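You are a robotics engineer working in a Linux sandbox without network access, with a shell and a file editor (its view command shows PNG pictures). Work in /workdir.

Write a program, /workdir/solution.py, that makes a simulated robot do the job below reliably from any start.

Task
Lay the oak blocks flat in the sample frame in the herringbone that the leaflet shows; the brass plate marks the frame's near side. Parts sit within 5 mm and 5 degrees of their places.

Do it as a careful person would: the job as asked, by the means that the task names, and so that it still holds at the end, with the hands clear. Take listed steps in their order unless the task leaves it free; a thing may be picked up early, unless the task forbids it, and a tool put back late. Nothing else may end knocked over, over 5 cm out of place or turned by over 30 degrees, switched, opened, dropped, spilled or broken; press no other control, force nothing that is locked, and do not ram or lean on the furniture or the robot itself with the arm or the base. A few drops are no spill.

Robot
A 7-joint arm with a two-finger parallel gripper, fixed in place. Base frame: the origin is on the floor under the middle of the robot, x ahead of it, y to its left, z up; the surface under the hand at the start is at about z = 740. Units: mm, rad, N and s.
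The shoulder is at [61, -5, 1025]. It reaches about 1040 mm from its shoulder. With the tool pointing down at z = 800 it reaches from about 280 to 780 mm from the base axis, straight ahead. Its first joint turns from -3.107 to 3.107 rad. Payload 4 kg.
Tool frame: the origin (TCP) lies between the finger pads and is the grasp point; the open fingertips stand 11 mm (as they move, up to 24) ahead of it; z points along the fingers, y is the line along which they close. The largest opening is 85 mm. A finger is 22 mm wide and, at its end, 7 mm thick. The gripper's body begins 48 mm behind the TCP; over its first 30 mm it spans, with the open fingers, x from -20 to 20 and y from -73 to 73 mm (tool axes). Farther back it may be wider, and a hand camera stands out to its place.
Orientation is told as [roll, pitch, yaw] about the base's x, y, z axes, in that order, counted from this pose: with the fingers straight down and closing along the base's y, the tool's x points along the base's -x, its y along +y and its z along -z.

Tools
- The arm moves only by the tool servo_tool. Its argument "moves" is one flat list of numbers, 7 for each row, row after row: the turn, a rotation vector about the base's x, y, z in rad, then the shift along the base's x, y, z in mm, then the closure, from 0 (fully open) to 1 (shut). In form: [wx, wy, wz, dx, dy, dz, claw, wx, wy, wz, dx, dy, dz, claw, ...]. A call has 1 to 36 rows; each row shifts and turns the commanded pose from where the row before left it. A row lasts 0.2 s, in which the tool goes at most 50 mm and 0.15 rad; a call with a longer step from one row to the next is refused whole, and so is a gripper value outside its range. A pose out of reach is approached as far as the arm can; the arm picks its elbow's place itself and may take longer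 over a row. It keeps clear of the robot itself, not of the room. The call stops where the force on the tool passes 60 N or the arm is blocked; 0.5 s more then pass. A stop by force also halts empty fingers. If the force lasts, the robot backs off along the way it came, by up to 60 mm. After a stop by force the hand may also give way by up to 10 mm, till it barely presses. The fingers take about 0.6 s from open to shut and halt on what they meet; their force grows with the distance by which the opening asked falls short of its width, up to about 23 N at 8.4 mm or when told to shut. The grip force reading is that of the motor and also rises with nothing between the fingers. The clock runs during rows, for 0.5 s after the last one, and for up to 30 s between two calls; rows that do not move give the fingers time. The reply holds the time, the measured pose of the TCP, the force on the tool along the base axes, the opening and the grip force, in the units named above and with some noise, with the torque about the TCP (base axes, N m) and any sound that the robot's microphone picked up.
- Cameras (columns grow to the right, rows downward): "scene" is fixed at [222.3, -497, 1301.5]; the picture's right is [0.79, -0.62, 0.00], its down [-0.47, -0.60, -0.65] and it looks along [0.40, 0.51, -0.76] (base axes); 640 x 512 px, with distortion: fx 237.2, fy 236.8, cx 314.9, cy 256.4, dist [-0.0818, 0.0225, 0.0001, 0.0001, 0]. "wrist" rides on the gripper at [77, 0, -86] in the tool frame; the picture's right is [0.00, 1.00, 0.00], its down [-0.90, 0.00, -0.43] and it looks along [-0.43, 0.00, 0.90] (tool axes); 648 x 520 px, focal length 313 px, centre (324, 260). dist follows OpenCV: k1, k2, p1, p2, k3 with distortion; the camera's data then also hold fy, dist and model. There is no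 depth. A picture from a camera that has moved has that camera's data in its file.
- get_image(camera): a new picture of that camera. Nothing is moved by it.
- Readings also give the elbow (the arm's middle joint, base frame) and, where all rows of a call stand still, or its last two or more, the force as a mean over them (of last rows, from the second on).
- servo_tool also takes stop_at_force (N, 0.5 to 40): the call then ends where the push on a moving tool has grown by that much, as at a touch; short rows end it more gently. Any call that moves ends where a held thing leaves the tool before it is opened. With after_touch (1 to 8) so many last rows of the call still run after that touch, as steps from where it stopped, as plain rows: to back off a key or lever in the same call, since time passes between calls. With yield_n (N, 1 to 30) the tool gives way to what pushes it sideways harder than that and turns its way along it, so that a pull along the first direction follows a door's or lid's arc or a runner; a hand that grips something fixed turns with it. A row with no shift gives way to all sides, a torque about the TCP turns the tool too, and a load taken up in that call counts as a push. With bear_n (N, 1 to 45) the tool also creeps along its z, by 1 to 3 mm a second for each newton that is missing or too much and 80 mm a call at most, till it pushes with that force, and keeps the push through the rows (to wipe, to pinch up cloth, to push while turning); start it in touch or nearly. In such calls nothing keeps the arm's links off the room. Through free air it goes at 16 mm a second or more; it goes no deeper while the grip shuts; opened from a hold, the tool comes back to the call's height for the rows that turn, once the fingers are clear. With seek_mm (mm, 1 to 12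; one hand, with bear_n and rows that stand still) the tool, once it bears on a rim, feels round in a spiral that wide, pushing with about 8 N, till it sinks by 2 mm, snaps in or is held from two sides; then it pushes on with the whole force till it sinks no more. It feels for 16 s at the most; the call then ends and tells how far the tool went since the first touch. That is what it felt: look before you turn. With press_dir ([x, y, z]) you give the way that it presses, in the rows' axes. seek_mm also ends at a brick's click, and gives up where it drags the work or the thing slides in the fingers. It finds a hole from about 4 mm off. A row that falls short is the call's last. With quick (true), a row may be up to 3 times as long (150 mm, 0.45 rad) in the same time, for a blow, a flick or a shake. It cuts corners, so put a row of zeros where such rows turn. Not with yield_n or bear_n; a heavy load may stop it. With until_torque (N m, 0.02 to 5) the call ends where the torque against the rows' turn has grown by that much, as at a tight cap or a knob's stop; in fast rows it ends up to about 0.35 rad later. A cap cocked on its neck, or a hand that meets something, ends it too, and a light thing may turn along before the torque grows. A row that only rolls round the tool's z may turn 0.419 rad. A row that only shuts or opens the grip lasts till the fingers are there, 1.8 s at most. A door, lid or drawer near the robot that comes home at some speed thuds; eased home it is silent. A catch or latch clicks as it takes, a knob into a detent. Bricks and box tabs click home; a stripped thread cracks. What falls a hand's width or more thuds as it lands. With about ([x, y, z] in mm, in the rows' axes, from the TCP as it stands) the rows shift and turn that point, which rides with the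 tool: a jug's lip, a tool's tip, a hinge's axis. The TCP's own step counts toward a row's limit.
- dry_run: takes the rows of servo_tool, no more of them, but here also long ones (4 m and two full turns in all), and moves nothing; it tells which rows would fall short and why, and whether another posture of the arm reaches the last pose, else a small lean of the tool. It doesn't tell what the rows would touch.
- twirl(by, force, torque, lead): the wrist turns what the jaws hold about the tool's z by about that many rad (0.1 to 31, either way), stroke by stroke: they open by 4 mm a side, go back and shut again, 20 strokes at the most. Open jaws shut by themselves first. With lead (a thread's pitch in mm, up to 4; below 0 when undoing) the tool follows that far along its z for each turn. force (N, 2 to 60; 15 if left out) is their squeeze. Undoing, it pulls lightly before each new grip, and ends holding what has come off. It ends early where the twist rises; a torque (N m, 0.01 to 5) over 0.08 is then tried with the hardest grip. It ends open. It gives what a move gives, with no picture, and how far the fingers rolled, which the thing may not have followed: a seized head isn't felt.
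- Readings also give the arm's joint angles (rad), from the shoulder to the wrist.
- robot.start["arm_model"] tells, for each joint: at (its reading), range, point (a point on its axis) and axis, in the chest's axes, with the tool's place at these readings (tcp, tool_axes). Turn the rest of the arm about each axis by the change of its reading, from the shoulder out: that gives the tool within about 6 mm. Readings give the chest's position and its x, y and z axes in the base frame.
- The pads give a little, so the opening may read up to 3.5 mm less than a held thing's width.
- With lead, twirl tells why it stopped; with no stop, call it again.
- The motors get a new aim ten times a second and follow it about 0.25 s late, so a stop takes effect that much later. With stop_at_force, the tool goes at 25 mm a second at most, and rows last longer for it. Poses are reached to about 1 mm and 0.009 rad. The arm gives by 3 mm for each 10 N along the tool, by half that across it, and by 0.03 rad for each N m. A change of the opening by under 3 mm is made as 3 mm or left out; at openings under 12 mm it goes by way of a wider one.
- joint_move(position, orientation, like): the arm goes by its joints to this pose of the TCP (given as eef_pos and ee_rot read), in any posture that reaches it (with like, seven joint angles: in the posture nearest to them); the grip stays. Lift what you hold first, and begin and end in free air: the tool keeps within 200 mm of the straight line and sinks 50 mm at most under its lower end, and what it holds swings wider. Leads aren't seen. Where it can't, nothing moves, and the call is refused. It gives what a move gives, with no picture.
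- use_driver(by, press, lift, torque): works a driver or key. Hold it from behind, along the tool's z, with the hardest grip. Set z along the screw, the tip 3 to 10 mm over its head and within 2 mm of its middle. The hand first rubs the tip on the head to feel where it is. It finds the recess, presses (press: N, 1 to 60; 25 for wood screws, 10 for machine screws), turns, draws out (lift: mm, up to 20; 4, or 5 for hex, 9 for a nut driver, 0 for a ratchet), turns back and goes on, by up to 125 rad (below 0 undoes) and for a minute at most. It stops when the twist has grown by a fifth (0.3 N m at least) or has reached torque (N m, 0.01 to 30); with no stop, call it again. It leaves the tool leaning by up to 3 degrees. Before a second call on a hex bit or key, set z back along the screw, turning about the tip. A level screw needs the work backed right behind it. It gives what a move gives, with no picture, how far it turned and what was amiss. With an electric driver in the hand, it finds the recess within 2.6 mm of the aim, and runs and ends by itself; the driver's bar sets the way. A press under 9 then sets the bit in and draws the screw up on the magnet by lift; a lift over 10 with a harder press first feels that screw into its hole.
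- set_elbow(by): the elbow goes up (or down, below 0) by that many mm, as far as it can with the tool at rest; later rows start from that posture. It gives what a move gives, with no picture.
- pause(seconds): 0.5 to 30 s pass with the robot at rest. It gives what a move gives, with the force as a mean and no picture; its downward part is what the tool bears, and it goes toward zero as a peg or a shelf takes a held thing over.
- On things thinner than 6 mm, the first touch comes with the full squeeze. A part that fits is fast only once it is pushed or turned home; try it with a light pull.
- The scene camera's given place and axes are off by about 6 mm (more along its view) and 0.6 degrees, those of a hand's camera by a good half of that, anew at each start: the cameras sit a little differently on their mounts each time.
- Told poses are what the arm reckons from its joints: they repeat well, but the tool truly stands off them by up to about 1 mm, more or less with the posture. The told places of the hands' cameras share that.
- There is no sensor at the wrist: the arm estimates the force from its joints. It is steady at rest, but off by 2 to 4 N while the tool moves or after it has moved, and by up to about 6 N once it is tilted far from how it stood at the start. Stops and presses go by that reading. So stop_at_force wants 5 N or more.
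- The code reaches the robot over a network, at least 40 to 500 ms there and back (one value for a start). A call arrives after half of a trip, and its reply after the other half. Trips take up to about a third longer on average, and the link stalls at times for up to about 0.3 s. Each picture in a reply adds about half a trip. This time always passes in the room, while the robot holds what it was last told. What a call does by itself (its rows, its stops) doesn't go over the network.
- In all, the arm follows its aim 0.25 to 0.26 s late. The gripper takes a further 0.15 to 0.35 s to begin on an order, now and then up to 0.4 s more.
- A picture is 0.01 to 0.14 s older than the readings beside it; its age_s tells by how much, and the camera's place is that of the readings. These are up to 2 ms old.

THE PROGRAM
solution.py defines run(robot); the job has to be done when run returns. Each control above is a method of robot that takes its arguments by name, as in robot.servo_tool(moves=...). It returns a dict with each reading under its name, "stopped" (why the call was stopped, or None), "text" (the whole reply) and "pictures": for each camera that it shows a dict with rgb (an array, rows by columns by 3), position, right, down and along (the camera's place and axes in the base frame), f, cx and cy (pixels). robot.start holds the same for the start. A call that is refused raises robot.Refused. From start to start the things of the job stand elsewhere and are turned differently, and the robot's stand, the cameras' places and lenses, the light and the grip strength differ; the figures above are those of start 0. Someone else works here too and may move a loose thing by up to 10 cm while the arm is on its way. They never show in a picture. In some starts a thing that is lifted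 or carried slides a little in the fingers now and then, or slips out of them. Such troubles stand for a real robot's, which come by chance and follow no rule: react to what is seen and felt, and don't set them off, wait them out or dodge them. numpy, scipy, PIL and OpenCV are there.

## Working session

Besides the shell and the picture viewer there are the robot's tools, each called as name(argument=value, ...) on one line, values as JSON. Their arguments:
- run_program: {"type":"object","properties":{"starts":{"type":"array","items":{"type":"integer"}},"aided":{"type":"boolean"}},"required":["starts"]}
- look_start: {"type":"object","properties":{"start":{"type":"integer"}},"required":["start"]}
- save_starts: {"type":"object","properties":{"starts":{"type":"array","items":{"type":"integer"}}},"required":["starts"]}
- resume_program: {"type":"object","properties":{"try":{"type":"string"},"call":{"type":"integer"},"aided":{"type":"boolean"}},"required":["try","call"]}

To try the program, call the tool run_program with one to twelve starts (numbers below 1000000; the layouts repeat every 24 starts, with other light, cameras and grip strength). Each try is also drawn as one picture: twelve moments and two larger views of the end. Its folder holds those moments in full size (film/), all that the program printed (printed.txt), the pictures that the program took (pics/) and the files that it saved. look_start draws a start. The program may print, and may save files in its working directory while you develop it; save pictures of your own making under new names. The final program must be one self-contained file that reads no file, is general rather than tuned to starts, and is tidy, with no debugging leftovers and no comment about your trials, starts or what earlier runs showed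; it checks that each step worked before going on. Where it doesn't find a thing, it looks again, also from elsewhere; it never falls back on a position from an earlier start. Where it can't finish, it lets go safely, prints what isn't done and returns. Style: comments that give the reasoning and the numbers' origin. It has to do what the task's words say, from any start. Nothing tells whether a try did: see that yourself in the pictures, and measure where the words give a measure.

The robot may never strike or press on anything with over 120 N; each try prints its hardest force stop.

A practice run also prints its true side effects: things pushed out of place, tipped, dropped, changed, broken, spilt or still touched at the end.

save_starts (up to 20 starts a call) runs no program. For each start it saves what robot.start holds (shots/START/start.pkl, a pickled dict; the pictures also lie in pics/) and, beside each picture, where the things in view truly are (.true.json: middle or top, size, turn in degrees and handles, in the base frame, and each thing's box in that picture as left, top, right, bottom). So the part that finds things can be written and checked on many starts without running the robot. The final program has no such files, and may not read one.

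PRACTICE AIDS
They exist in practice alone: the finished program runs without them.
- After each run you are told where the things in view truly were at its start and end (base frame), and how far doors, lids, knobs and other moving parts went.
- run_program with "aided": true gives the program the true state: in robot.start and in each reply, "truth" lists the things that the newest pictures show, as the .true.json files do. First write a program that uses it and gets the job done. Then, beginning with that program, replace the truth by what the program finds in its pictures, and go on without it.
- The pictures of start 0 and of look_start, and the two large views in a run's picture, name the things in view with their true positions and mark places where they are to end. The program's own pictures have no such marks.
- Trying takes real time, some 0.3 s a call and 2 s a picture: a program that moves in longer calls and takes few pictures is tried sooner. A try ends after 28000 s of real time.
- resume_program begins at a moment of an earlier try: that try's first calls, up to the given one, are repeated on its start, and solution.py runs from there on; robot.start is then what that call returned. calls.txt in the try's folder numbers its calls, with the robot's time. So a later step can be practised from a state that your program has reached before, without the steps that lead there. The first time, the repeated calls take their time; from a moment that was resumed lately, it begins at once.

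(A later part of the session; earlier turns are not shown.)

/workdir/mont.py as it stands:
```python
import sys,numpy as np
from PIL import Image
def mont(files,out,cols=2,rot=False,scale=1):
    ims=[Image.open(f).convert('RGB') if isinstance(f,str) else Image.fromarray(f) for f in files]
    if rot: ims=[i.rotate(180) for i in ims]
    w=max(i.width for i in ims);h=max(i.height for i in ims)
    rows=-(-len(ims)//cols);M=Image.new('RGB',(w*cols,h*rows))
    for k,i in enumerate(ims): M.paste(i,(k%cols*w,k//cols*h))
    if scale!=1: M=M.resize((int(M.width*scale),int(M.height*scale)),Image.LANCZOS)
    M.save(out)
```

View /workdir/pics/a.png

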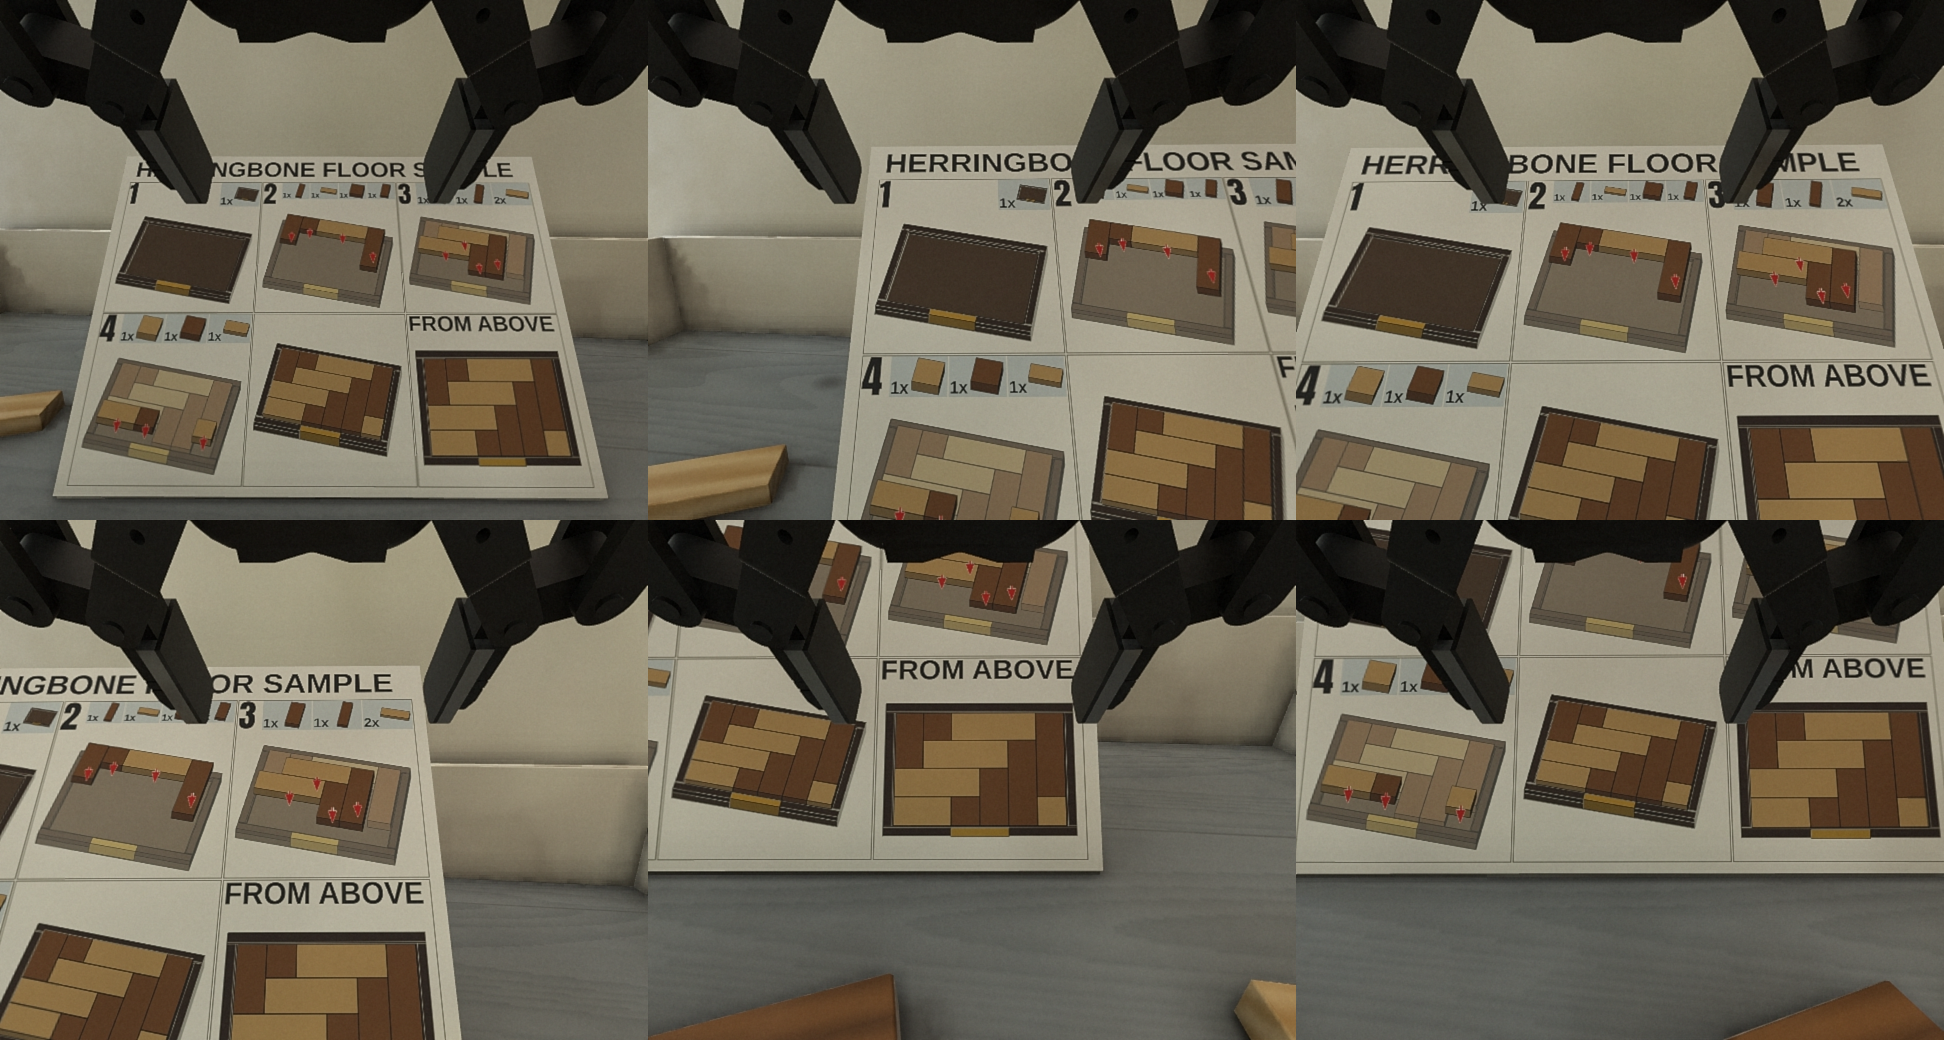

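```bash
cd /workdir; python -c "
from mont import *;import glob
a=Image.open('runs/005_start14/pics/014_wrist.png').rotate(180).crop((220,130,460,330)).resize((720,600),Image.LANCZOS)
b=Image.open('runs/005_start14/pics/012_wrist.png').rotate(180).crop((20,170,430,360)).resize((1230,570),Image.LANCZOS)
M=Image.new('RGB',(1950,600));M.paste(a,(0,0));M.paste(b,(720,0));M.resize((1462,450)).save('pics/a.png')
print(Image.open('runs/005_start14/film.png').size)
"; ls runs/005_start14/film
```

```text
(1280, 1000)
00_0s.png
01_5s.png
02_11s.png
03_11s.png
04_17s.png
05_23s.png
06_29s.png
07_35s.png
08_35s.png
09_35s.png
10_39s.png
11_39s.png
```

View /workdir/pics/a.png

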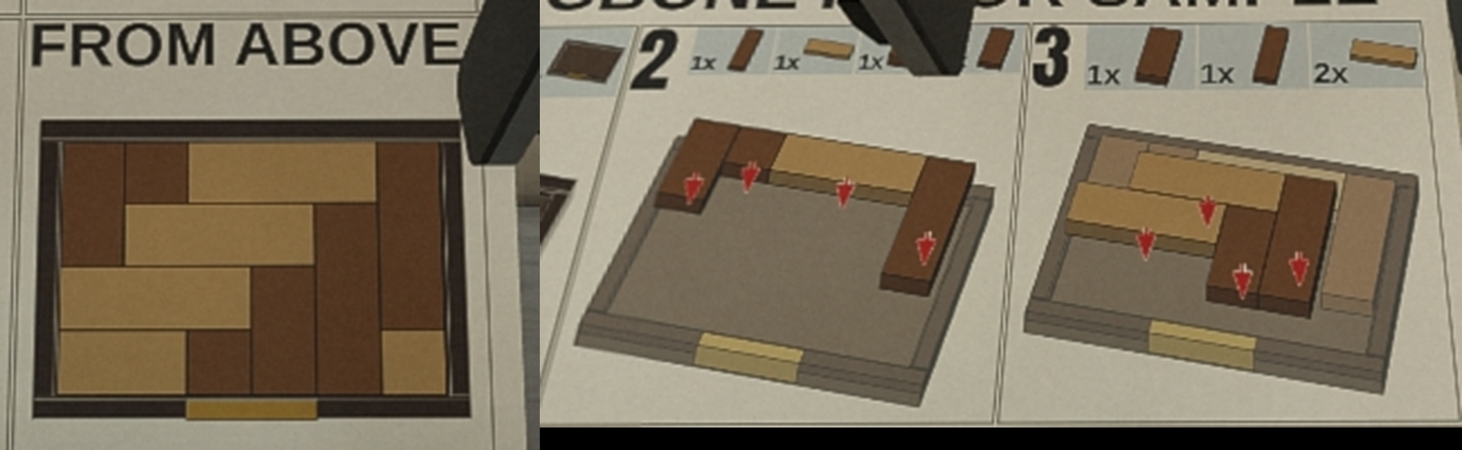

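View /workdir/runs/005_start14/film.png

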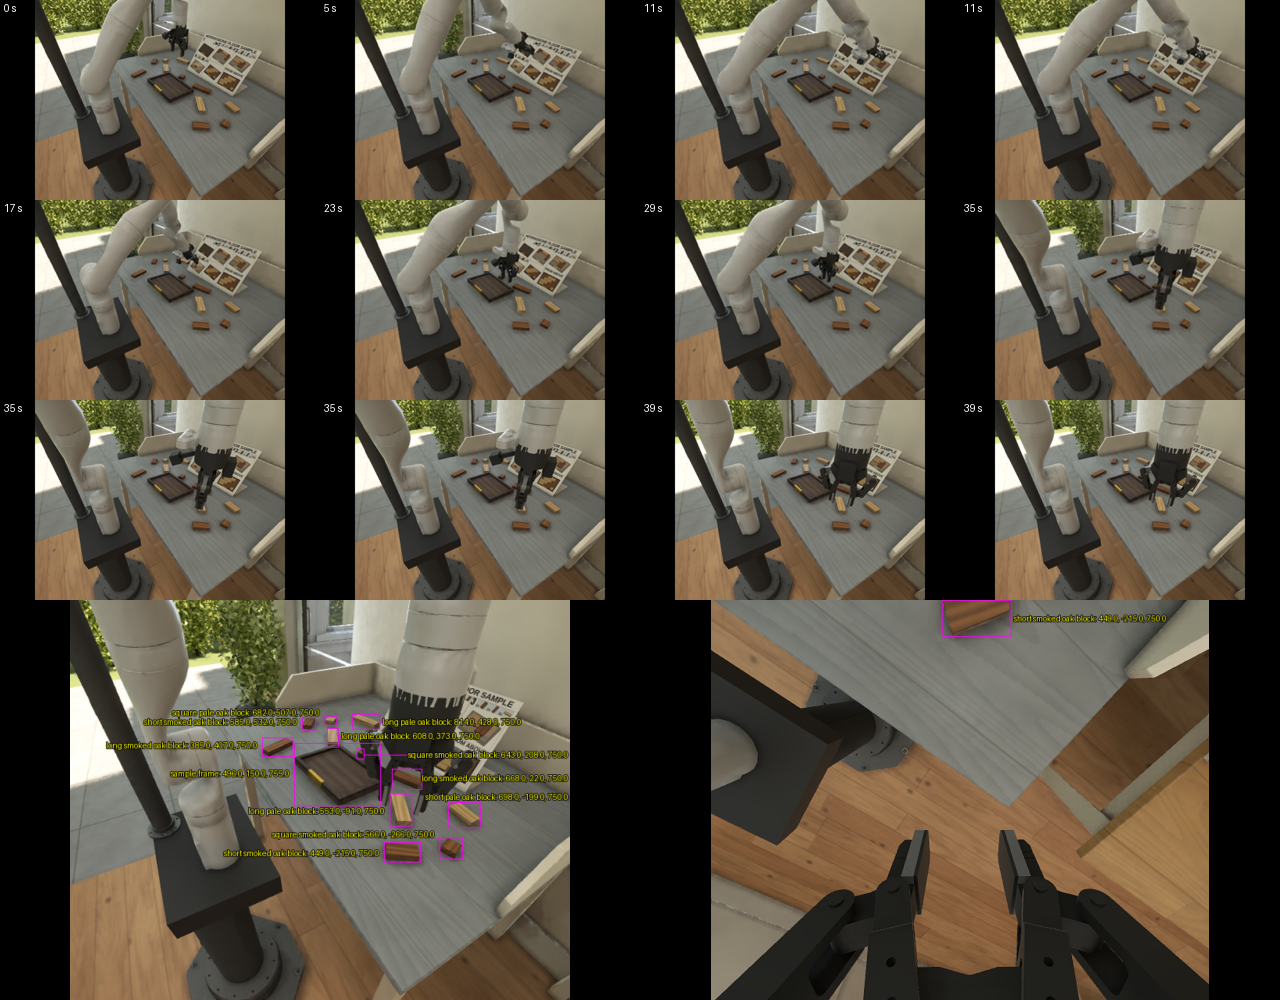

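```bash
cd /workdir; cat > solution.py <<'E'
import numpy as np, pickle
from scipy.spatial.transform import Rotation as Rot
def run(robot):
    st={'p':np.array(robot.start['eef_pos']),'R':Rot.from_euler('xyz',robot.start['ee_rot'])}
    def go(p,e,c=0,pic=False,step=45,hold=2,**k):
        R=Rot.from_euler('xyz',e); d=np.array(p)-st['p']; w=(R*st['R'].inv()).as_rotvec()
        n=int(max(np.linalg.norm(d)/step,np.linalg.norm(w)/.14))+1
        r=robot.servo_tool(moves=[float(x) for x in (list(w/n)+list(d/n)+[c])*n+[0,0,0,0,0,0,c]*hold],**k)
        st['p']=np.array(p,float);st['R']=R
        print(np.round(p,1),np.round(e,3),round(c,2),r['time'],r['eef_pos'],r['ee_rot'],r['contact_force'],r['width'],r['grasp_force'],r['stopped'])
        if r['stopped']:
            print(r['text'][:300].replace('\n','|'))
            st['p']=np.array(r['eef_pos']);st['R']=Rot.from_euler('xyz',r['ee_rot'])
        if pic: robot.get_image(camera='wrist')
        return r
    y=np.radians(-87); e=[0,0,y]
    C=np.array([496,150.]); ex=np.array([np.cos(y),np.sin(y)]); ey=np.array([-ex[1],ex[0]])
    F=lambda a,b,z: [*(C+a*ex+b*ey),z]
    go(F(0,0,900),e,0,True)
    go(F(-100,60,800),e,0,True)
    go(F(-100,-60,800),e,0,True)
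    go(F(60,-40,820),e,0,True)
    c=1-39/85
    go(F(0,0,790),e,c)
    go(F(0,0,760),e,c,step=1,stop_at_force=6)
    go(F(0,0,805),e,c)
    go(F(0,88.5-23,805),e,c)
    go(F(0,88.5-23,780),e,c,step=1,stop_at_force=6)
    go(F(0,88.5-23,810),e,c)
    for c in (c,0,1-50/85,1-60/85,1):
        go([400,-80,810],e,c)
        go([400,-80,772],e,c)
        go([400,-80,745],e,c,step=1,stop_at_force=6)
        go([400,-80,780],e,c)
    for d in (.3,.6,.9,1.2,.6,0): go([400+d,-80+d,780],[0,0,y+d*.005],c)
    e2=[0,0,np.radians(58-180)]
    go([553,-91,850],e2,0,True)
    go([553,-91,810],e2,.3,True)
    go([553,-91,775],e2,.3,step=15)
    go([553,-91,775],e2,1,True,hold=0)
    go([553,-91,830],e2,1,True)
    go(F(20,61,830),e,1)
    go(F(20,61,812),e,1,True)
    go(F(20,61,793),e,1,True,step=2,stop_at_force=6)
    r=go(F(20,61,793),e,.45,hold=0)
    print(r['text'])
    r=go(F(20,61,850),e,.45,True)
    go(F(0,0,880),[0,0,y-1.57],0,True)
    go(F(0,0,880),[0,0,y-3.14],0,True)
    r=robot.get_image(camera='scene')
    print([t for t in r['truth'] if 'long pale' in t['name']])
E
```

```text
(no output)
```

run_program(starts=[14], aided=true)

```text
start 14: the program ran to its end; ended at 93 s after 62 calls; force stops 0; side effects: none; picture: runs/006_start14/film.png
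truly, at the start (base frame, mm): sample frame middle [496.0, 150.0, 755.0], turned -87.0 degrees; short smoked oak block middle [449.0, -215.0, 750.0], turned -35.0 degrees; square smoked oak block middle [566.0, -266.0, 750.0], turned 19.0 degrees; long pale oak block middle [608.0, 373.0, 750.0], turned -119.0 degrees; long smoked oak block middle [385.0, 407.0, 750.0], turned 17.0 degrees; long pale oak block middle [553.0, -91.0, 750.0], turned 58.0 degrees; long smoked oak block middle [668.0, 22.0, 750.0], turned 112.0 degrees; long pale oak block middle [814.0, 428.0, 750.0], turned 108.0 degrees; short smoked oak block middle [585.0, 532.0, 750.0], turned 49.0 degrees; short pale oak block middle [698.0, -199.0, 750.0], turned -92.0 degrees; square smoked oak block middle [643.0, 208.0, 750.0], turned -153.0 degrees; square pale oak block middle [682.0, 507.0, 750.0], turned -53.0 degrees; leaflet middle [868.0, 89.0, 873.0], turned -84.0 degrees
truly, at the end (base frame, mm): sample frame middle [496.0, 150.0, 755.0], turned -87.0 degrees; short smoked oak block middle [449.0, -215.0, 750.0], turned -35.0 degrees; square smoked oak block middle [566.0, -266.0, 750.0], turned 19.0 degrees; long pale oak block middle [608.0, 373.0, 750.0], turned -119.0 degrees; long smoked oak block middle [385.0, 407.0, 750.0], turned 17.0 degrees; long pale oak block middle [558.0, 133.0, 768.0], turned 93.0 degrees; long smoked oak block middle [668.0, 22.0, 750.0], turned 112.0 degrees; long pale oak block middle [814.0, 428.0, 750.0], turned 108.0 degrees; short smoked oak block middle [585.0, 532.0, 750.0], turned 49.0 degrees; short pale oak block middle [698.0, -199.0, 750.0], turned -92.0 degrees; square smoked oak block middle [643.0, 208.0, 750.0], turned -153.0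 degrees; leaflet middle [868.0, 89.0, 873.0], turned -84.0 degrees
[0.002, 0.004, -2.127] [-1.4, 0.8, 0.0] 60.0 0.1 None
[553 -91 775] [ 0.     0.    -2.129] 1 74.8 [553.2, -91.6, 774.7] [0.002, 0.004, -2.127] [-0.9, 1.3, -0.1] 39.3 38.6 None
[553 -91 830] [ 0.     0.    -2.129] 1 76.3 [552.8, -91.1, 829.7] [0.0, 0.004, -2.127] [0.2, 1.0, -1.3] 39.3 38.8 None
[558.  133.2 830. ] [ 0.     0.    -1.518] 1 78.5 [557.9, 133.1, 829.6] [0.0, 0.003, -1.513] [0.4, -0.3, -0.4] 39.3 38.4 None
[558.  133.2 812. ] [ 0.     0.    -1.518] 1 79.7 [558.1, 133.0, 811.8] [0.0, 0.005, -1.515] [-0.5, -0.6, 0.0] 39.3 39.0 None
[558.  133.2 793. ] [ 0.     0.    -1.518] 1 82.4 [557.9, 133.0, 800.1] [0.003, 0.0, -1.517] [-0.3, -1.3, -0.5] 39.3 38.5 stopped in row 9: the force on the tool changed by as much as was asked; the commanded pose now lies on the row's line, as far along as the tool got
time: 82.4|eef_pos: [557.9, 133.0, 800.1]|ee_rot: [0.003, 0.0, -1.517]|contact_force: [-0.3, -1.3, -0.5]|torque: [0.23, 0.19, -0.02]|width: 39.3|grasp_force: 38.5|joint angles: [0.007, 0.812, -0.422, 1.574, 0.412, 0.843, 1.035]|elbow: [363.8, -4.1, 1315.9]|joints allow a turn about the tool's z of: 
[558.  133.2 793. ] [ 0.     0.    -1.518] 0.45 83.8 [558.1, 132.9, 792.5] [-0.005, 0.005, -1.517] [-0.6, -0.7, -0.9] 46.4 0.1 None
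time: 83.8
eef_pos: [558.1, 132.9, 792.5]
ee_rot: [-0.005, 0.005, -1.517]
contact_force: [-0.6, -0.7, -0.9]
torque: [0.12, -0.07, -0.05]
width: 46.4
grasp_force: 0.1
joint angles: [0.005, 0.829, -0.422, 1.569, 0.412, 0.836, 1.04]
elbow: [368.1, -4.1, 1311.1]
joints allow a turn about the tool's z of: [5.236, -2.443]
chest position: [0.0, 0.0, 1024.9]
chest axes: [[1.0, 0.0, 0.0], [0.0, 1.0, 0.0], [0.0, 0.0, 1.0]]
[558.  133.2 850. ] [ 0.     0.    -1.518] 0.45 85.2 [558.3, 133.0, 850.1] [-0.005, 0.005, -1.517] [0.0, 0.5, -0.8] 46.4 0.0 None
[496. 150. 880.] [ 0.     0.    -3.088] 0 88.8 [495.8, 150.1, 880.2] [-0.005, 0.007, -3.086] [-1.4, -1.0, -0.8] 85.2 0.0 None
[496. 150. 880.] [ 0.     0.    -4.658] 0 92.4 [495.7, 149.6, 879.9] [-0.007, 0.002, 1.625] [-1.6, -1.6, -0.7] 85.2 0.2 None
[{'name': 'long pale oak block', 'centre': [608.0, 373.0, 750.0], 'size': [119.0, 39.0, 20.0], 'yaw': -119.0, 'tilt': 0, 'foot_top_z': [740.0, 760.0]}, {'name': 'long pale oak block', 'centre': [558.0, 133.0, 768.0], 'size': [119.0, 39.0, 20.0], 'yaw': 93.0, 'tilt': 0, 'foot_top_z': [758.0, 778.0]}, {'name': 'long pale oak block', 'centre': [814.0, 428.0, 750.0], 'size': [119.0, 39.0, 20.0], 'yaw': 108.0, 'tilt': 0, 'foot_top_z': [740.0, 760.0]}]
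```

```bash
cd /workdir; grep -v '^time' runs/006_start14/printed.txt | cut -c1-150 | sed 's/  */ /g' | sed -n '5,38p'; python -c "
from mont import *;import glob
f=sorted(glob.glob('runs/006_start14/pics/*wrist.png'));print(f)
mont([f[i] for i in (1,2,3,7,10,11)],'pics/a.png',3)"
```

```text
[496. 150. 790.] [ 0. 0. -1.518] 0.54 10.5 [496.2, 150.1, 789.5] [-0.002, 0.0, -1.515] [-1.5, 1.9, 0.8] 38.8 0.0 None
[496. 150. 760.] [ 0. 0. -1.518] 0.54 13.9 [496.2, 150.1, 780.5] [-0.002, 0.0, -1.516] [-1.5, -2.0, 1.7] 38.8 0.0 stopped in row 14: the force 
[496. 150. 805.] [ 0. 0. -1.518] 0.54 15.1 [495.8, 149.9, 804.9] [0.002, 0.0, -1.526] [0.2, 0.0, -0.8] 38.8 0.1 None
[561.4 153.4 805. ] [ 0. 0. -1.518] 0.54 16.5 [561.3, 153.3, 805.0] [0.002, 0.0, -1.526] [-1.7, 1.6, -0.2] 38.8 0.0 None
[561.4 153.4 780. ] [ 0. 0. -1.518] 0.54 20.9 [562.5, 153.3, 791.4] [0.009, 0.0, -1.525] [-1.4, 0.5, -1.0] 38.8 0.0 stopped in row 19: the forc
[561.4 153.4 810. ] [ 0. 0. -1.518] 0.54 22.1 [560.6, 153.4, 809.3] [-0.003, -0.002, -1.517] [1.2, -0.4, -0.9] 38.8 0.1 None
[400 -80 810] [ 0. 0. -1.518] 0.54 24.5 [398.6, -79.5, 809.3] [-0.007, 0.002, -1.515] [-0.3, -1.2, -1.4] 38.8 0.1 None
[400 -80 772] [ 0. 0. -1.518] 0.54 25.7 [399.0, -80.0, 771.2] [-0.007, 0.003, -1.517] [0.0, -0.4, -1.0] 38.8 0.1 None
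[400 -80 745] [ 0. 0. -1.518] 0.54 28.8 [399.2, -79.8, 762.7] [-0.005, 0.002, -1.517] [-0.5, -1.0, 0.4] 38.8 0.1 stopped in row 13: the force o
[400 -80 780] [ 0. 0. -1.518] 0.54 30.0 [399.5, -79.9, 779.8] [0.0, -0.002, -1.515] [-0.8, -0.3, -1.7] 38.8 0.1 None
[400 -80 810] [ 0. 0. -1.518] 0 31.7 [399.5, -79.7, 809.9] [-0.002, -0.002, -1.515] [-1.0, -0.4, -0.6] 84.8 0.0 None
[400 -80 772] [ 0. 0. -1.518] 0 32.9 [399.7, -80.1, 771.5] [-0.002, -0.002, -1.515] [-0.7, 0.1, -0.3] 84.8 0.1 None
[400 -80 745] [ 0. 0. -1.518] 0 38.6 [400.1, -80.1, 750.9] [0.0, -0.002, -1.515] [1.2, -0.9, -0.1] 84.8 0.2 stopped in row 25: the force on the
[400 -80 780] [ 0. 0. -1.518] 0 39.8 [399.7, -79.4, 779.7] [-0.002, -0.002, -1.515] [0.0, -0.4, -1.1] 84.8 0.1 None
[400 -80 810] [ 0. 0. -1.518] 0.41 41.0 [399.5, -79.5, 809.7] [-0.002, -0.002, -1.52] [0.0, 0.5, 0.3] 50.0 0.0 None
[400 -80 772] [ 0. 0. -1.518] 0.41 42.2 [399.6, -79.8, 771.6] [-0.004, -0.002, -1.52] [0.3, -0.8, -0.8] 50.0 0.0 None
[400 -80 745] [ 0. 0. -1.518] 0.41 45.6 [399.8, -79.5, 761.0] [-0.002, 0.0, -1.52] [-0.6, -0.5, -0.5] 50.0 0.1 stopped in row 14: the force on 
[400 -80 780] [ 0. 0. -1.518] 0.41 46.8 [400.0, -80.0, 779.6] [-0.004, -0.002, -1.52] [0.4, -1.0, -1.3] 50.0 0.0 None
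[400 -80 810] [ 0. 0. -1.518] 0.29 48.0 [400.2, -79.8, 810.1] [-0.002, -0.002, -1.52] [-0.2, 0.2, -0.6] 60.0 0.1 None
[400 -80 772] [ 0. 0. -1.518] 0.29 49.2 [399.3, -79.9, 771.5] [-0.004, 0.0, -1.52] [-1.8, -0.1, -0.9] 60.0 0.1 None
[400 -80 745] [ 0. 0. -1.518] 0.29 53.1 [400.0, -80.5, 759.1] [-0.002, 0.0, -1.52] [-1.6, -0.8, 0.4] 60.0 0.1 stopped in row 16: the force on t
[400 -80 780] [ 0. 0. -1.518] 0.29 54.3 [400.0, -79.9, 779.4] [-0.002, -0.002, -1.52] [1.5, -0.7, 1.4] 60.0 0.1 None
[400 -80 810] [ 0. 0. -1.518] 1 55.5 [399.7, -79.4, 809.7] [0.002, -0.005, -1.518] [1.1, -1.0, -1.5] 0.0 31.3 None
[400 -80 772] [ 0. 0. -1.518] 1 56.7 [399.9, -79.3, 772.1] [0.0, -0.003, -1.518] [-0.6, 0.4, -0.9] 0.0 31.6 None
[400 -80 745] [ 0. 0. -1.518] 1 59.2 [399.8, -79.4, 764.0] [0.002, -0.003, -1.52] [-0.1, -1.0, 0.9] 0.0 31.2 stopped in row 10: the force on th
[400 -80 780] [ 0. 0. -1.518] 1 60.4 [400.0, -80.2, 779.8] [0.005, 0.004, -1.519] [-1.4, 0.4, -1.4] 0.0 31.8 None
[400.3 -79.7 780. ] [ 0. 0. -1.517] 1 61.6 [399.9, -80.2, 779.5] [0.003, 0.004, -1.519] [-1.4, 0.3, -1.3] 0.0 31.0 None
[400.6 -79.4 780. ] [ 0. 0. -1.515] 1 62.8 [400.4, -79.4, 779.6] [0.004, 0.004, -1.51] [-1.0, -1.3, -1.6] 0.0 31.0 None
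[400.9 -79.1 780. ] [ 0. 0. -1.514] 1 64.0 [401.0, -79.6, 779.4] [0.004, 0.004, -1.51] [-0.1, -0.2, 0.1] 0.0 31.5 None
[401.2 -78.8 780. ] [ 0. 0. -1.512] 1 65.2 [401.5, -78.9, 779.8] [0.004, 0.004, -1.51] [-1.5, 0.1, 0.3] 0.0 31.5 None
[400.6 -79.4 780. ] [ 0. 0. -1.515] 1 66.4 [401.0, -79.8, 779.6] [0.004, 0.004, -1.51] [-0.6, -0.5, -0.4] 0.0 31.3 None
[400 -80 780] [ 0. 0. -1.518] 1 67.6 [399.8, -80.3, 779.6] [0.005, 0.004, -1.51] [-0.7, 0.3, 0.1] 0.0 31.4 None
[553 -91 850] [ 0. 0. -2.129] 0 69.7 [553.8, -90.9, 849.7] [0.0, 0.004, -2.127] [0.6, -0.4, -1.6] 84.8 0.2 None
[553 -91 810] [ 0. 0. -2.129] 0.3 71.1 [553.3, -91.3, 809.8] [0.0, 0.004, -2.127] [-1.9, -1.2, 0.4] 60.0 0.1 None
['runs/006_start14/pics/000_wrist.png', 'runs/006_start14/pics/002_wrist.png', 'runs/006_start14/pics/005_wrist.png', 'runs/006_start14/pics/007_wrist.png', 'runs/006_start14/pics/009_wrist.png', 'runs/006_start14/pics/052_wrist.png', 'runs/006_start14/pics/055_wrist.png', 'runs/006_start14/pics/058_wrist.png', 'runs/006_start14/pics/061_wrist.png', 'runs/006_start14/pics/064_wrist.png', 'runs/006_start14/pics/067_wrist.png', 'runs/006_start14/pics/070_wrist.png', 'runs/006_start14/pics/073_wrist.png', 'runs/006_start14/pics/075_wrist.png']
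```

View /workdir/pics/a.png

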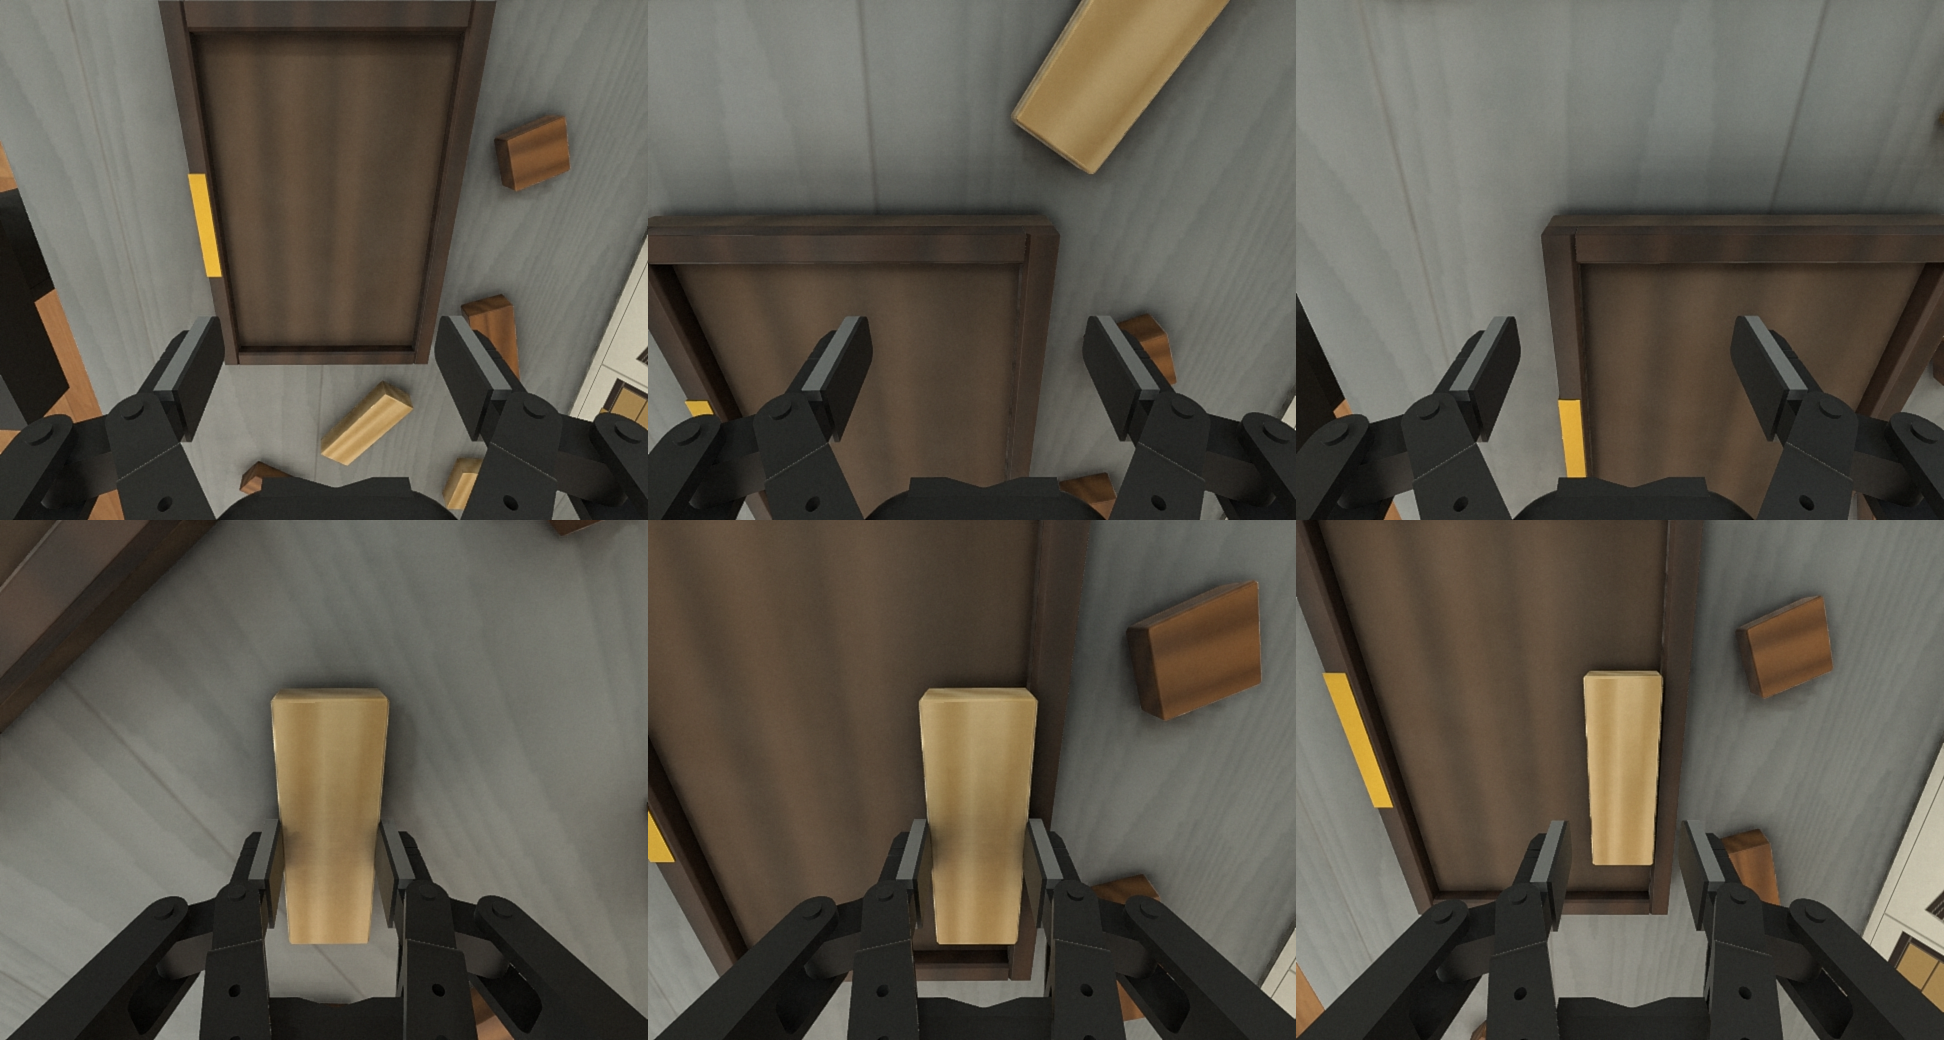

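```bash
cd /workdir; cat > dev.py <<'E'
import json,pickle,glob,numpy as np,cv2
from PIL import Image
from mont import mont
def load(f):
    d=json.load(open(f[:-4]+'.json'))
    d={k:(np.array(v) if isinstance(v,list) else v) for k,v in d.items()}
    d['rgb']=np.array(Image.open(f).convert('RGB'));return d
def start(s): return pickle.load(open(f'shots/{s}/start.pkl','rb'))
def truth(s):
    th={}
    for c in('scene','wrist'):
        for t in json.load(open(f'shots/{s%24}/pics/000_{c}.true.json'))['things']: th[(t['name'],tuple(t['centre']))]=t
    return list(th.values())
def proj(d,P):
    q=(np.asarray(P,float)-d['position'])@np.array([d['right'],d['down'],d['along']]).T
    x=q[...,:2]/q[...,2:]
    if 'dist' in d:
        r=(x**2).sum(-1,keepdims=True);x=x*(1+d['dist'][0]*r+d['dist'][1]*r*r)
    return x*[d['f'],d.get('fy',d['f'])]+[d['cx'],d['cy']]
def rect(d,o,ex,ey,xs,ys):
    X,Y=np.meshgrid(xs,ys);uv=proj(d,np.array(o)+X[...,None]*ex+Y[...,None]*ey).astype('f')
    return cv2.remap(d['rgb'],uv[...,0],uv[...,1],cv2.INTER_CUBIC)
E
cat > t.py <<'E'
from dev import *
y=np.radians(-87);ex=np.array([np.cos(y),np.sin(y),0]);ey=np.array([-ex[1],ex[0],0])
ims=[]
for n in ('005','007'):
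    d=load(f'runs/006_start14/pics/{n}_wrist.png')
    g=(255*(d['rgb']/160.).clip(0,1)**.8).astype('u1')
    ims.append(cv2.resize(g[200:310,310:430] if n=='005' else g[200:310,230:350],None,fx=4,fy=4,interpolation=cv2.INTER_CUBIC))
d=load('runs/006_start14/pics/067_wrist.png');ims.append(cv2.resize(d['rgb'][140:250,330:450],None,fx=4,fy=4,interpolation=cv2.INTER_CUBIC))
mont(ims,'pics/a.png',3)
from scipy.signal import find_peaks
for n in ('002','005','007','009','073','075'):
    d=load(f'runs/006_start14/pics/{n}_wrist.png')
    print(n,'cam',((d['position']-[496,150,769])@np.array([ex,ey,[0,0,1]]).T).round())
    for nm,a,b,L,offs in(('x',ex,ey,150,(-50,0)),('y',ey,ex,110,(-100,-70,0,90))):
      for o in offs:
        s=np.arange(-L,L,.1);p=rect(d,[496,150,769],a,b,s,np.arange(o-8,o+8,.5)).mean((0,2))
        g=np.gradient(cv2.GaussianBlur(np.log(p+5)[None],(0,0),2)[0]);k,_=find_peaks(abs(g),height=.005,distance=10)
        print('  ',nm,o,' '.join(f'{s[i]:.1f}({g[i]*1000:.0f})' for i in k if L-33<abs(s[i])<L-11))
E
python t.py
```

```text
002 cam [-76.   0. 217.]
   x -50 -131.0(508) -129.6(5) -118.8(-57) 118.3(38) 122.6(16) 132.5(-6) 133.7(47)
   x 0 -131.1(494) -118.9(-56) -117.0(-34) 118.3(52) 122.1(15) 131.4(-7) 133.6(44) 135.4(-6)
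   y -100 -91.0(-62) -89.9(6) -79.3(-31) 77.7(-32) 78.7(13) 80.8(49) 83.3(8) 95.1(48)
   y -70 -90.9(-61) -89.7(6) -79.2(-37) 77.7(-29) 78.7(14) 80.9(43) 82.1(-5) 84.1(-13) 95.1(42)
   y 0 -93.5(-8) -92.2(48) -90.9(-6) -81.8(7) -80.3(-88) -77.7(7) 77.8(-34) 78.9(5) 80.9(40) 82.2(-7) 83.2(17) 95.1(43)
   y 90 -98.4(-13) -97.1(-16) -96.0(-20) -89.4(-6) -88.0(66) -78.8(-43) 77.9(-28) 81.1(26) 83.1(21) 84.2(-14) 85.6(5) 93.7(-5) 95.1(33) 98.4(-59)
005 cam [-177.   61.  117.]
   x -50 -136.0(-20) -133.8(6) -131.7(13) -121.0(-8) -119.4(-80) -118.4(12) -117.0(6)
   x 0 -138.5(10) -136.1(-32) -132.1(44) -120.8(-31) -119.4(-23) -117.0(10)
   y -100 -85.3(93) -81.4(22) -80.4(21) 78.1(-9) 79.6(-9) 81.4(20) 82.5(-15) 84.7(31) 96.5(49) 98.8(7)
   y -70 -98.8(158) -88.2(-93) -87.2(10) 78.2(-6) 79.5(-8) 81.0(-12) 82.9(11) 84.7(30) 95.0(5) 96.5(38)
   y 0 -95.2(-6) -94.0(-10) -92.5(-8) -90.9(-8) -89.6(-9) -87.9(-8) -86.6(-8) -84.2(10) -82.1(9) -79.3(11) -77.0(6) 78.7(-8) 80.3(-7) 81.3(25) 82.5(-24) 84.7(25) 96.5(44)
   y 90 
007 cam [-177.  -59.  117.]
   x -50 -138.2(10) -135.9(-49) -131.9(17) -120.7(-11) -119.3(-40)
   x 0 -138.3(7) -136.0(-46) -134.2(5) -132.0(-26) -120.6(43) -119.6(-80)
   y -100 -90.5(-86) -79.1(-56) 77.3(50) 80.7(6) 81.7(-39) 84.3(-24) 87.9(-87)
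   y -70 -90.5(-78) -78.9(-60) -77.0(-16) 77.3(46) 81.7(-28) 93.1(-47) 95.9(-16) 96.9(-17)
   y 0 -92.7(-8) -91.5(46) -90.5(-6) -81.2(6) -80.0(-94) 77.4(-8) 87.4(-7) 90.6(-7) 92.6(-5) 93.9(-11) 95.7(-6) 97.4(-11)
   y 90 
009 cam [-17. -39. 137.]
   x -50 118.3(33) 122.3(22) 132.1(-12) 133.7(74) 134.9(-9)
   x 0 118.0(45) 121.8(9) 132.0(-15) 133.5(61) 134.9(-7)
   y -100 
   y -70 
   y 0 -91.9(62) -80.1(-123) -78.8(-29) 78.9(52) 82.8(-19) 93.9(67) 94.9(-22)
   y 90 -97.8(-5) -96.2(-21) -95.1(143) -93.8(-7) -90.3(-60) -89.3(7) -78.7(-62) -77.5(6) 77.6(-6) 78.9(56) 82.7(-34) 83.7(7) 92.7(-7) 93.8(53)
073 cam [  0.  77. 198.]
   x -50 -130.5(-52) -129.2(7) -119.1(-18) -117.5(8) 119.3(40) 121.1(-6) 122.5(26) 132.5(-7) 133.9(49)
   x 0 -130.7(-54) -129.5(7) -119.0(-21) -117.5(8) 117.9(-5) 119.4(41) 122.5(27) 132.7(-8) 134.0(49)
   y -100 -97.4(6) 77.3(-22) 78.3(96) 80.7(16) 84.0(-5) 92.3(19) 93.9(10) 95.2(10) 97.1(8)
   y -70 -92.9(-52) -91.0(8) -83.3(5) -81.9(-24) -77.9(-68) 77.4(-24) 78.4(114) 80.8(13) 92.4(-5) 94.0(11) 95.3(11) 97.2(8)
   y 0 -94.9(22) -93.5(-7) -84.8(13) -83.1(-64) -82.1(-47) -79.8(13) -77.5(-51) 77.3(-35) 78.7(-245) 80.6(114) 82.5(11) 92.2(-30) 94.3(9) 95.6(11) 97.6(5)
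   y 90 -92.6(-23) -81.0(-16) -77.7(-18) 77.5(-23) 79.3(-58) 80.6(63) 92.0(-15) 93.5(5) 95.8(10) 97.7(10)
075 cam [ 77.  -0. 197.]
   x -50 -132.7(-42) -122.9(5) -121.5(-16) -119.6(6) -117.6(-58) 119.6(37) 128.0(-480)
   x 0 -133.0(-39) -130.9(6) -123.4(5) -121.7(-25) -119.8(6) -117.8(-53) 119.5(30) 128.0(-463)
   y -100 -90.7(20) -89.2(19) -88.2(18) -82.5(-20) -81.4(18) -79.2(-76) -77.0(-14) 77.8(26) 79.4(-5) 80.5(13) 81.6(-19) 83.1(-12)
   y -70 -98.0(-10) -96.8(-14) -94.8(-10) -92.8(-8) -89.4(-6) -87.8(69) -82.4(-21) -81.3(11) -79.3(-78) -77.8(7) 77.8(27) 81.3(-24) 85.2(-5) 88.5(10) 91.8(14) 94.9(7)
   y 0 -96.5(-8) -95.3(49) -94.0(-7) -84.6(7) -83.1(-100) -81.7(7) -79.3(-65) -77.3(-13) 79.6(9) 81.2(-125) 82.3(27) 83.7(6) 84.8(6) 92.0(46) 94.9(5)
   y 90 -93.6(-63) -92.6(7) -82.0(-52) -79.3(-68) -78.3(6) -77.1(-19) 78.1(44) 80.3(34) 91.3(-7) 92.3(47)
```

View /workdir/pics/a.png

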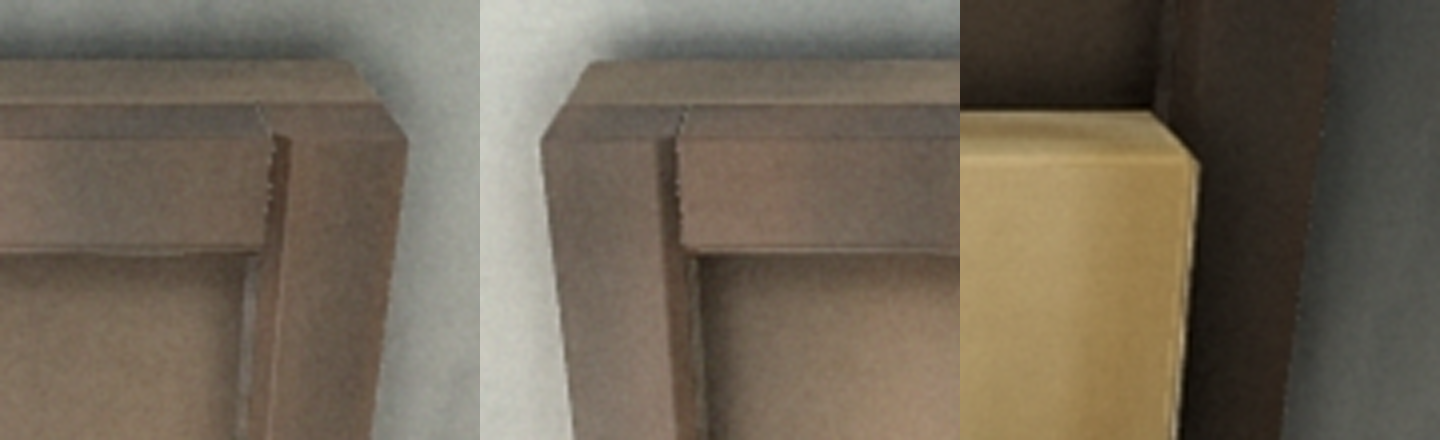

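```bash
cd /workdir; cat > t.py <<'E'
from dev import *
np.set_printoptions(precision=2,suppress=True,linewidth=200)
def feat(rgb):
    l=np.log(cv2.GaussianBlur(rgb.astype('f'),(0,0),1)+6)
    return np.dstack([l.mean(2),l[...,0]-l[...,1],l[...,1]-l[...,2]])
S={}
for s in range(24):
    d=start(s)['pictures']['wrist'];F=feat(d['rgb'])
    m=(np.hypot(F[...,1],F[...,2])<.25)&(F[...,0]>4.2);t=np.median(F[m],0)
    out={}
    for th in truth(s):
        y=np.radians(th['yaw']);ex=np.array([np.cos(y),np.sin(y),0]);ey=np.array([-ex[1],ex[0],0])
        c=np.array(th['centre']);h=np.array(th['size'])/2
        R=np.random.uniform(-1,1,(200,2))
        L=[]
        if 'block' in th['name']: L=[(th['name'].split()[1],c+[0,0,10]+R[:,:1]*(h[0]-10)*ex+R[:,1:]*9*ey)]
        elif 'frame' in th['name']: L=[('frame',c+[0,0,10]+R[:,:1]*125*ex+R[:,1:]*72*ey),('brass',c+[0,0,15]+R[:,:1]*30*ex+(R[:,1:]*8-89)*ey)]
        for k,P in L:
            uv=proj(d,P).round().astype(int);ok=(uv[:,0]>=0)&(uv[:,0]<648)&(uv[:,1]>=0)&(uv[:,1]<295)
            v=F[uv[ok,1],uv[ok,0]]-t
            if k=='brass': v=v[v[:,2]>.6]
            S.setdefault(k,[]).append(v)
    S.setdefault('table',[]).append((F[150:290,100:500][m[150:290,100:500]]-t)[::50])
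    S.setdefault('hand',[]).append((F[505:,270:380].reshape(-1,3)-t)[::10])
    print(s,t,end=' | ')
print()
for k,v in S.items():
    v=np.vstack(v);print(k,np.percentile(v,[1,10,50,90,99],axis=0).T)
for f in sorted(glob.glob('runs/006_start14/pics/*wrist.png')):
    F=feat(load(f)['rgb']);m=(np.hypot(F[...,1],F[...,2])<.15)&(F[...,0]>4.0);print(np.median(F[m],0),end=' ')
# leaflet corners
d=load('runs/005_start14/pics/005_wrist.png')
def ray(d,u,v): return d['along']+(u-d['cx'])/d['f']*d['right']+(v-d['cy'])/d['f']*d['down']
for (u,v),z in (((53,496),742),((608,497),742),((127,157),1005),((532,157),1005)):
    r=ray(d,647-u,519-v);print(d['position']+r*(z-d['position'][2])/r[2])
E
python t.py
```

```text
0 [ 4.91 -0.02  0.03] | 1 [ 4.98 -0.02  0.  ] | 2 [ 4.97 -0.03 -0.01] | 3 [4.8  0.   0.01] | 4 [ 4.74 -0.01 -0.03] | 5 [ 5.   -0.01  0.05] | 6 [ 4.97 -0.03 -0.  ] | 7 [ 4.93 -0.04  0.02] | 8 [ 4.83 -0.1  -0.07] | 9 [ 5.04 -0.02  0.02] | 10 [ 4.92 -0.01  0.05] | 11 [ 4.87 -0.02 -0.  ] | 12 [5.04 0.05 0.05] | 13 [ 5.05 -0.04 -0.01] | 14 [4.83 0.01 0.07] | 15 [ 5.   -0.08 -0.  ] | 16 [ 5.01 -0.02  0.05] | 17 [ 4.73 -0.03  0.03] | 18 [ 5.11 -0.04  0.  ] | 19 [ 4.74 -0.03  0.01] | 20 [ 5.03 -0.02  0.05] | 21 [ 4.87 -0.03  0.  ] | 22 [ 4.85 -0.04 -0.01] | 23 [ 4.93 -0.06 -0.03] | 
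frame [[-1.34 -0.77 -0.59 -0.44 -0.33]
 [ 0.14  0.16  0.18  0.2   0.23]
 [ 0.08  0.13  0.16  0.18  0.2 ]]
brass [[-0.69 -0.45 -0.21  0.01  0.09]
 [ 0.17  0.19  0.24  0.26  0.27]
 [ 0.62  0.71  0.91  1.02  1.07]]
smoked [[-0.58 -0.51 -0.37 -0.22 -0.11]
 [ 0.29  0.31  0.36  0.38  0.4 ]
 [ 0.23  0.27  0.36  0.42  0.45]]
pale [[-0.07  0.    0.12  0.24  0.33]
 [ 0.14  0.16  0.19  0.22  0.23]
 [ 0.24  0.27  0.33  0.4   0.42]]
table [[-0.71 -0.46 -0.02  0.1   0.17]
 [-0.03 -0.02 -0.    0.1   0.2 ]
 [-0.02 -0.01 -0.    0.08  0.18]]
hand [[-1.34 -1.25 -1.13 -1.01  0.18]
 [-0.02 -0.01  0.01  0.04  0.1 ]
 [-0.01  0.01  0.04  0.07  0.13]]
[4.83 0.   0.07] [ 4.85 -0.    0.07] [ 4.74 -0.01  0.06] [ 4.88 -0.02  0.05] [ 4.94 -0.    0.06] [4.81 0.   0.07] [4.77 0.   0.07] [4.74 0.   0.07] [4.75 0.   0.07] [ 4.75 -0.    0.07] [ 4.71 -0.    0.07] [ 4.81 -0.    0.07] [4.93 0.   0.06] [ 4.9  -0.01  0.06] [755.93 292.2  742.  ]
[ 798.77 -131.33  742.  ]
[ 929.68  324.07 1005.  ]
[ 956.69 -119.52 1005.  ]
```

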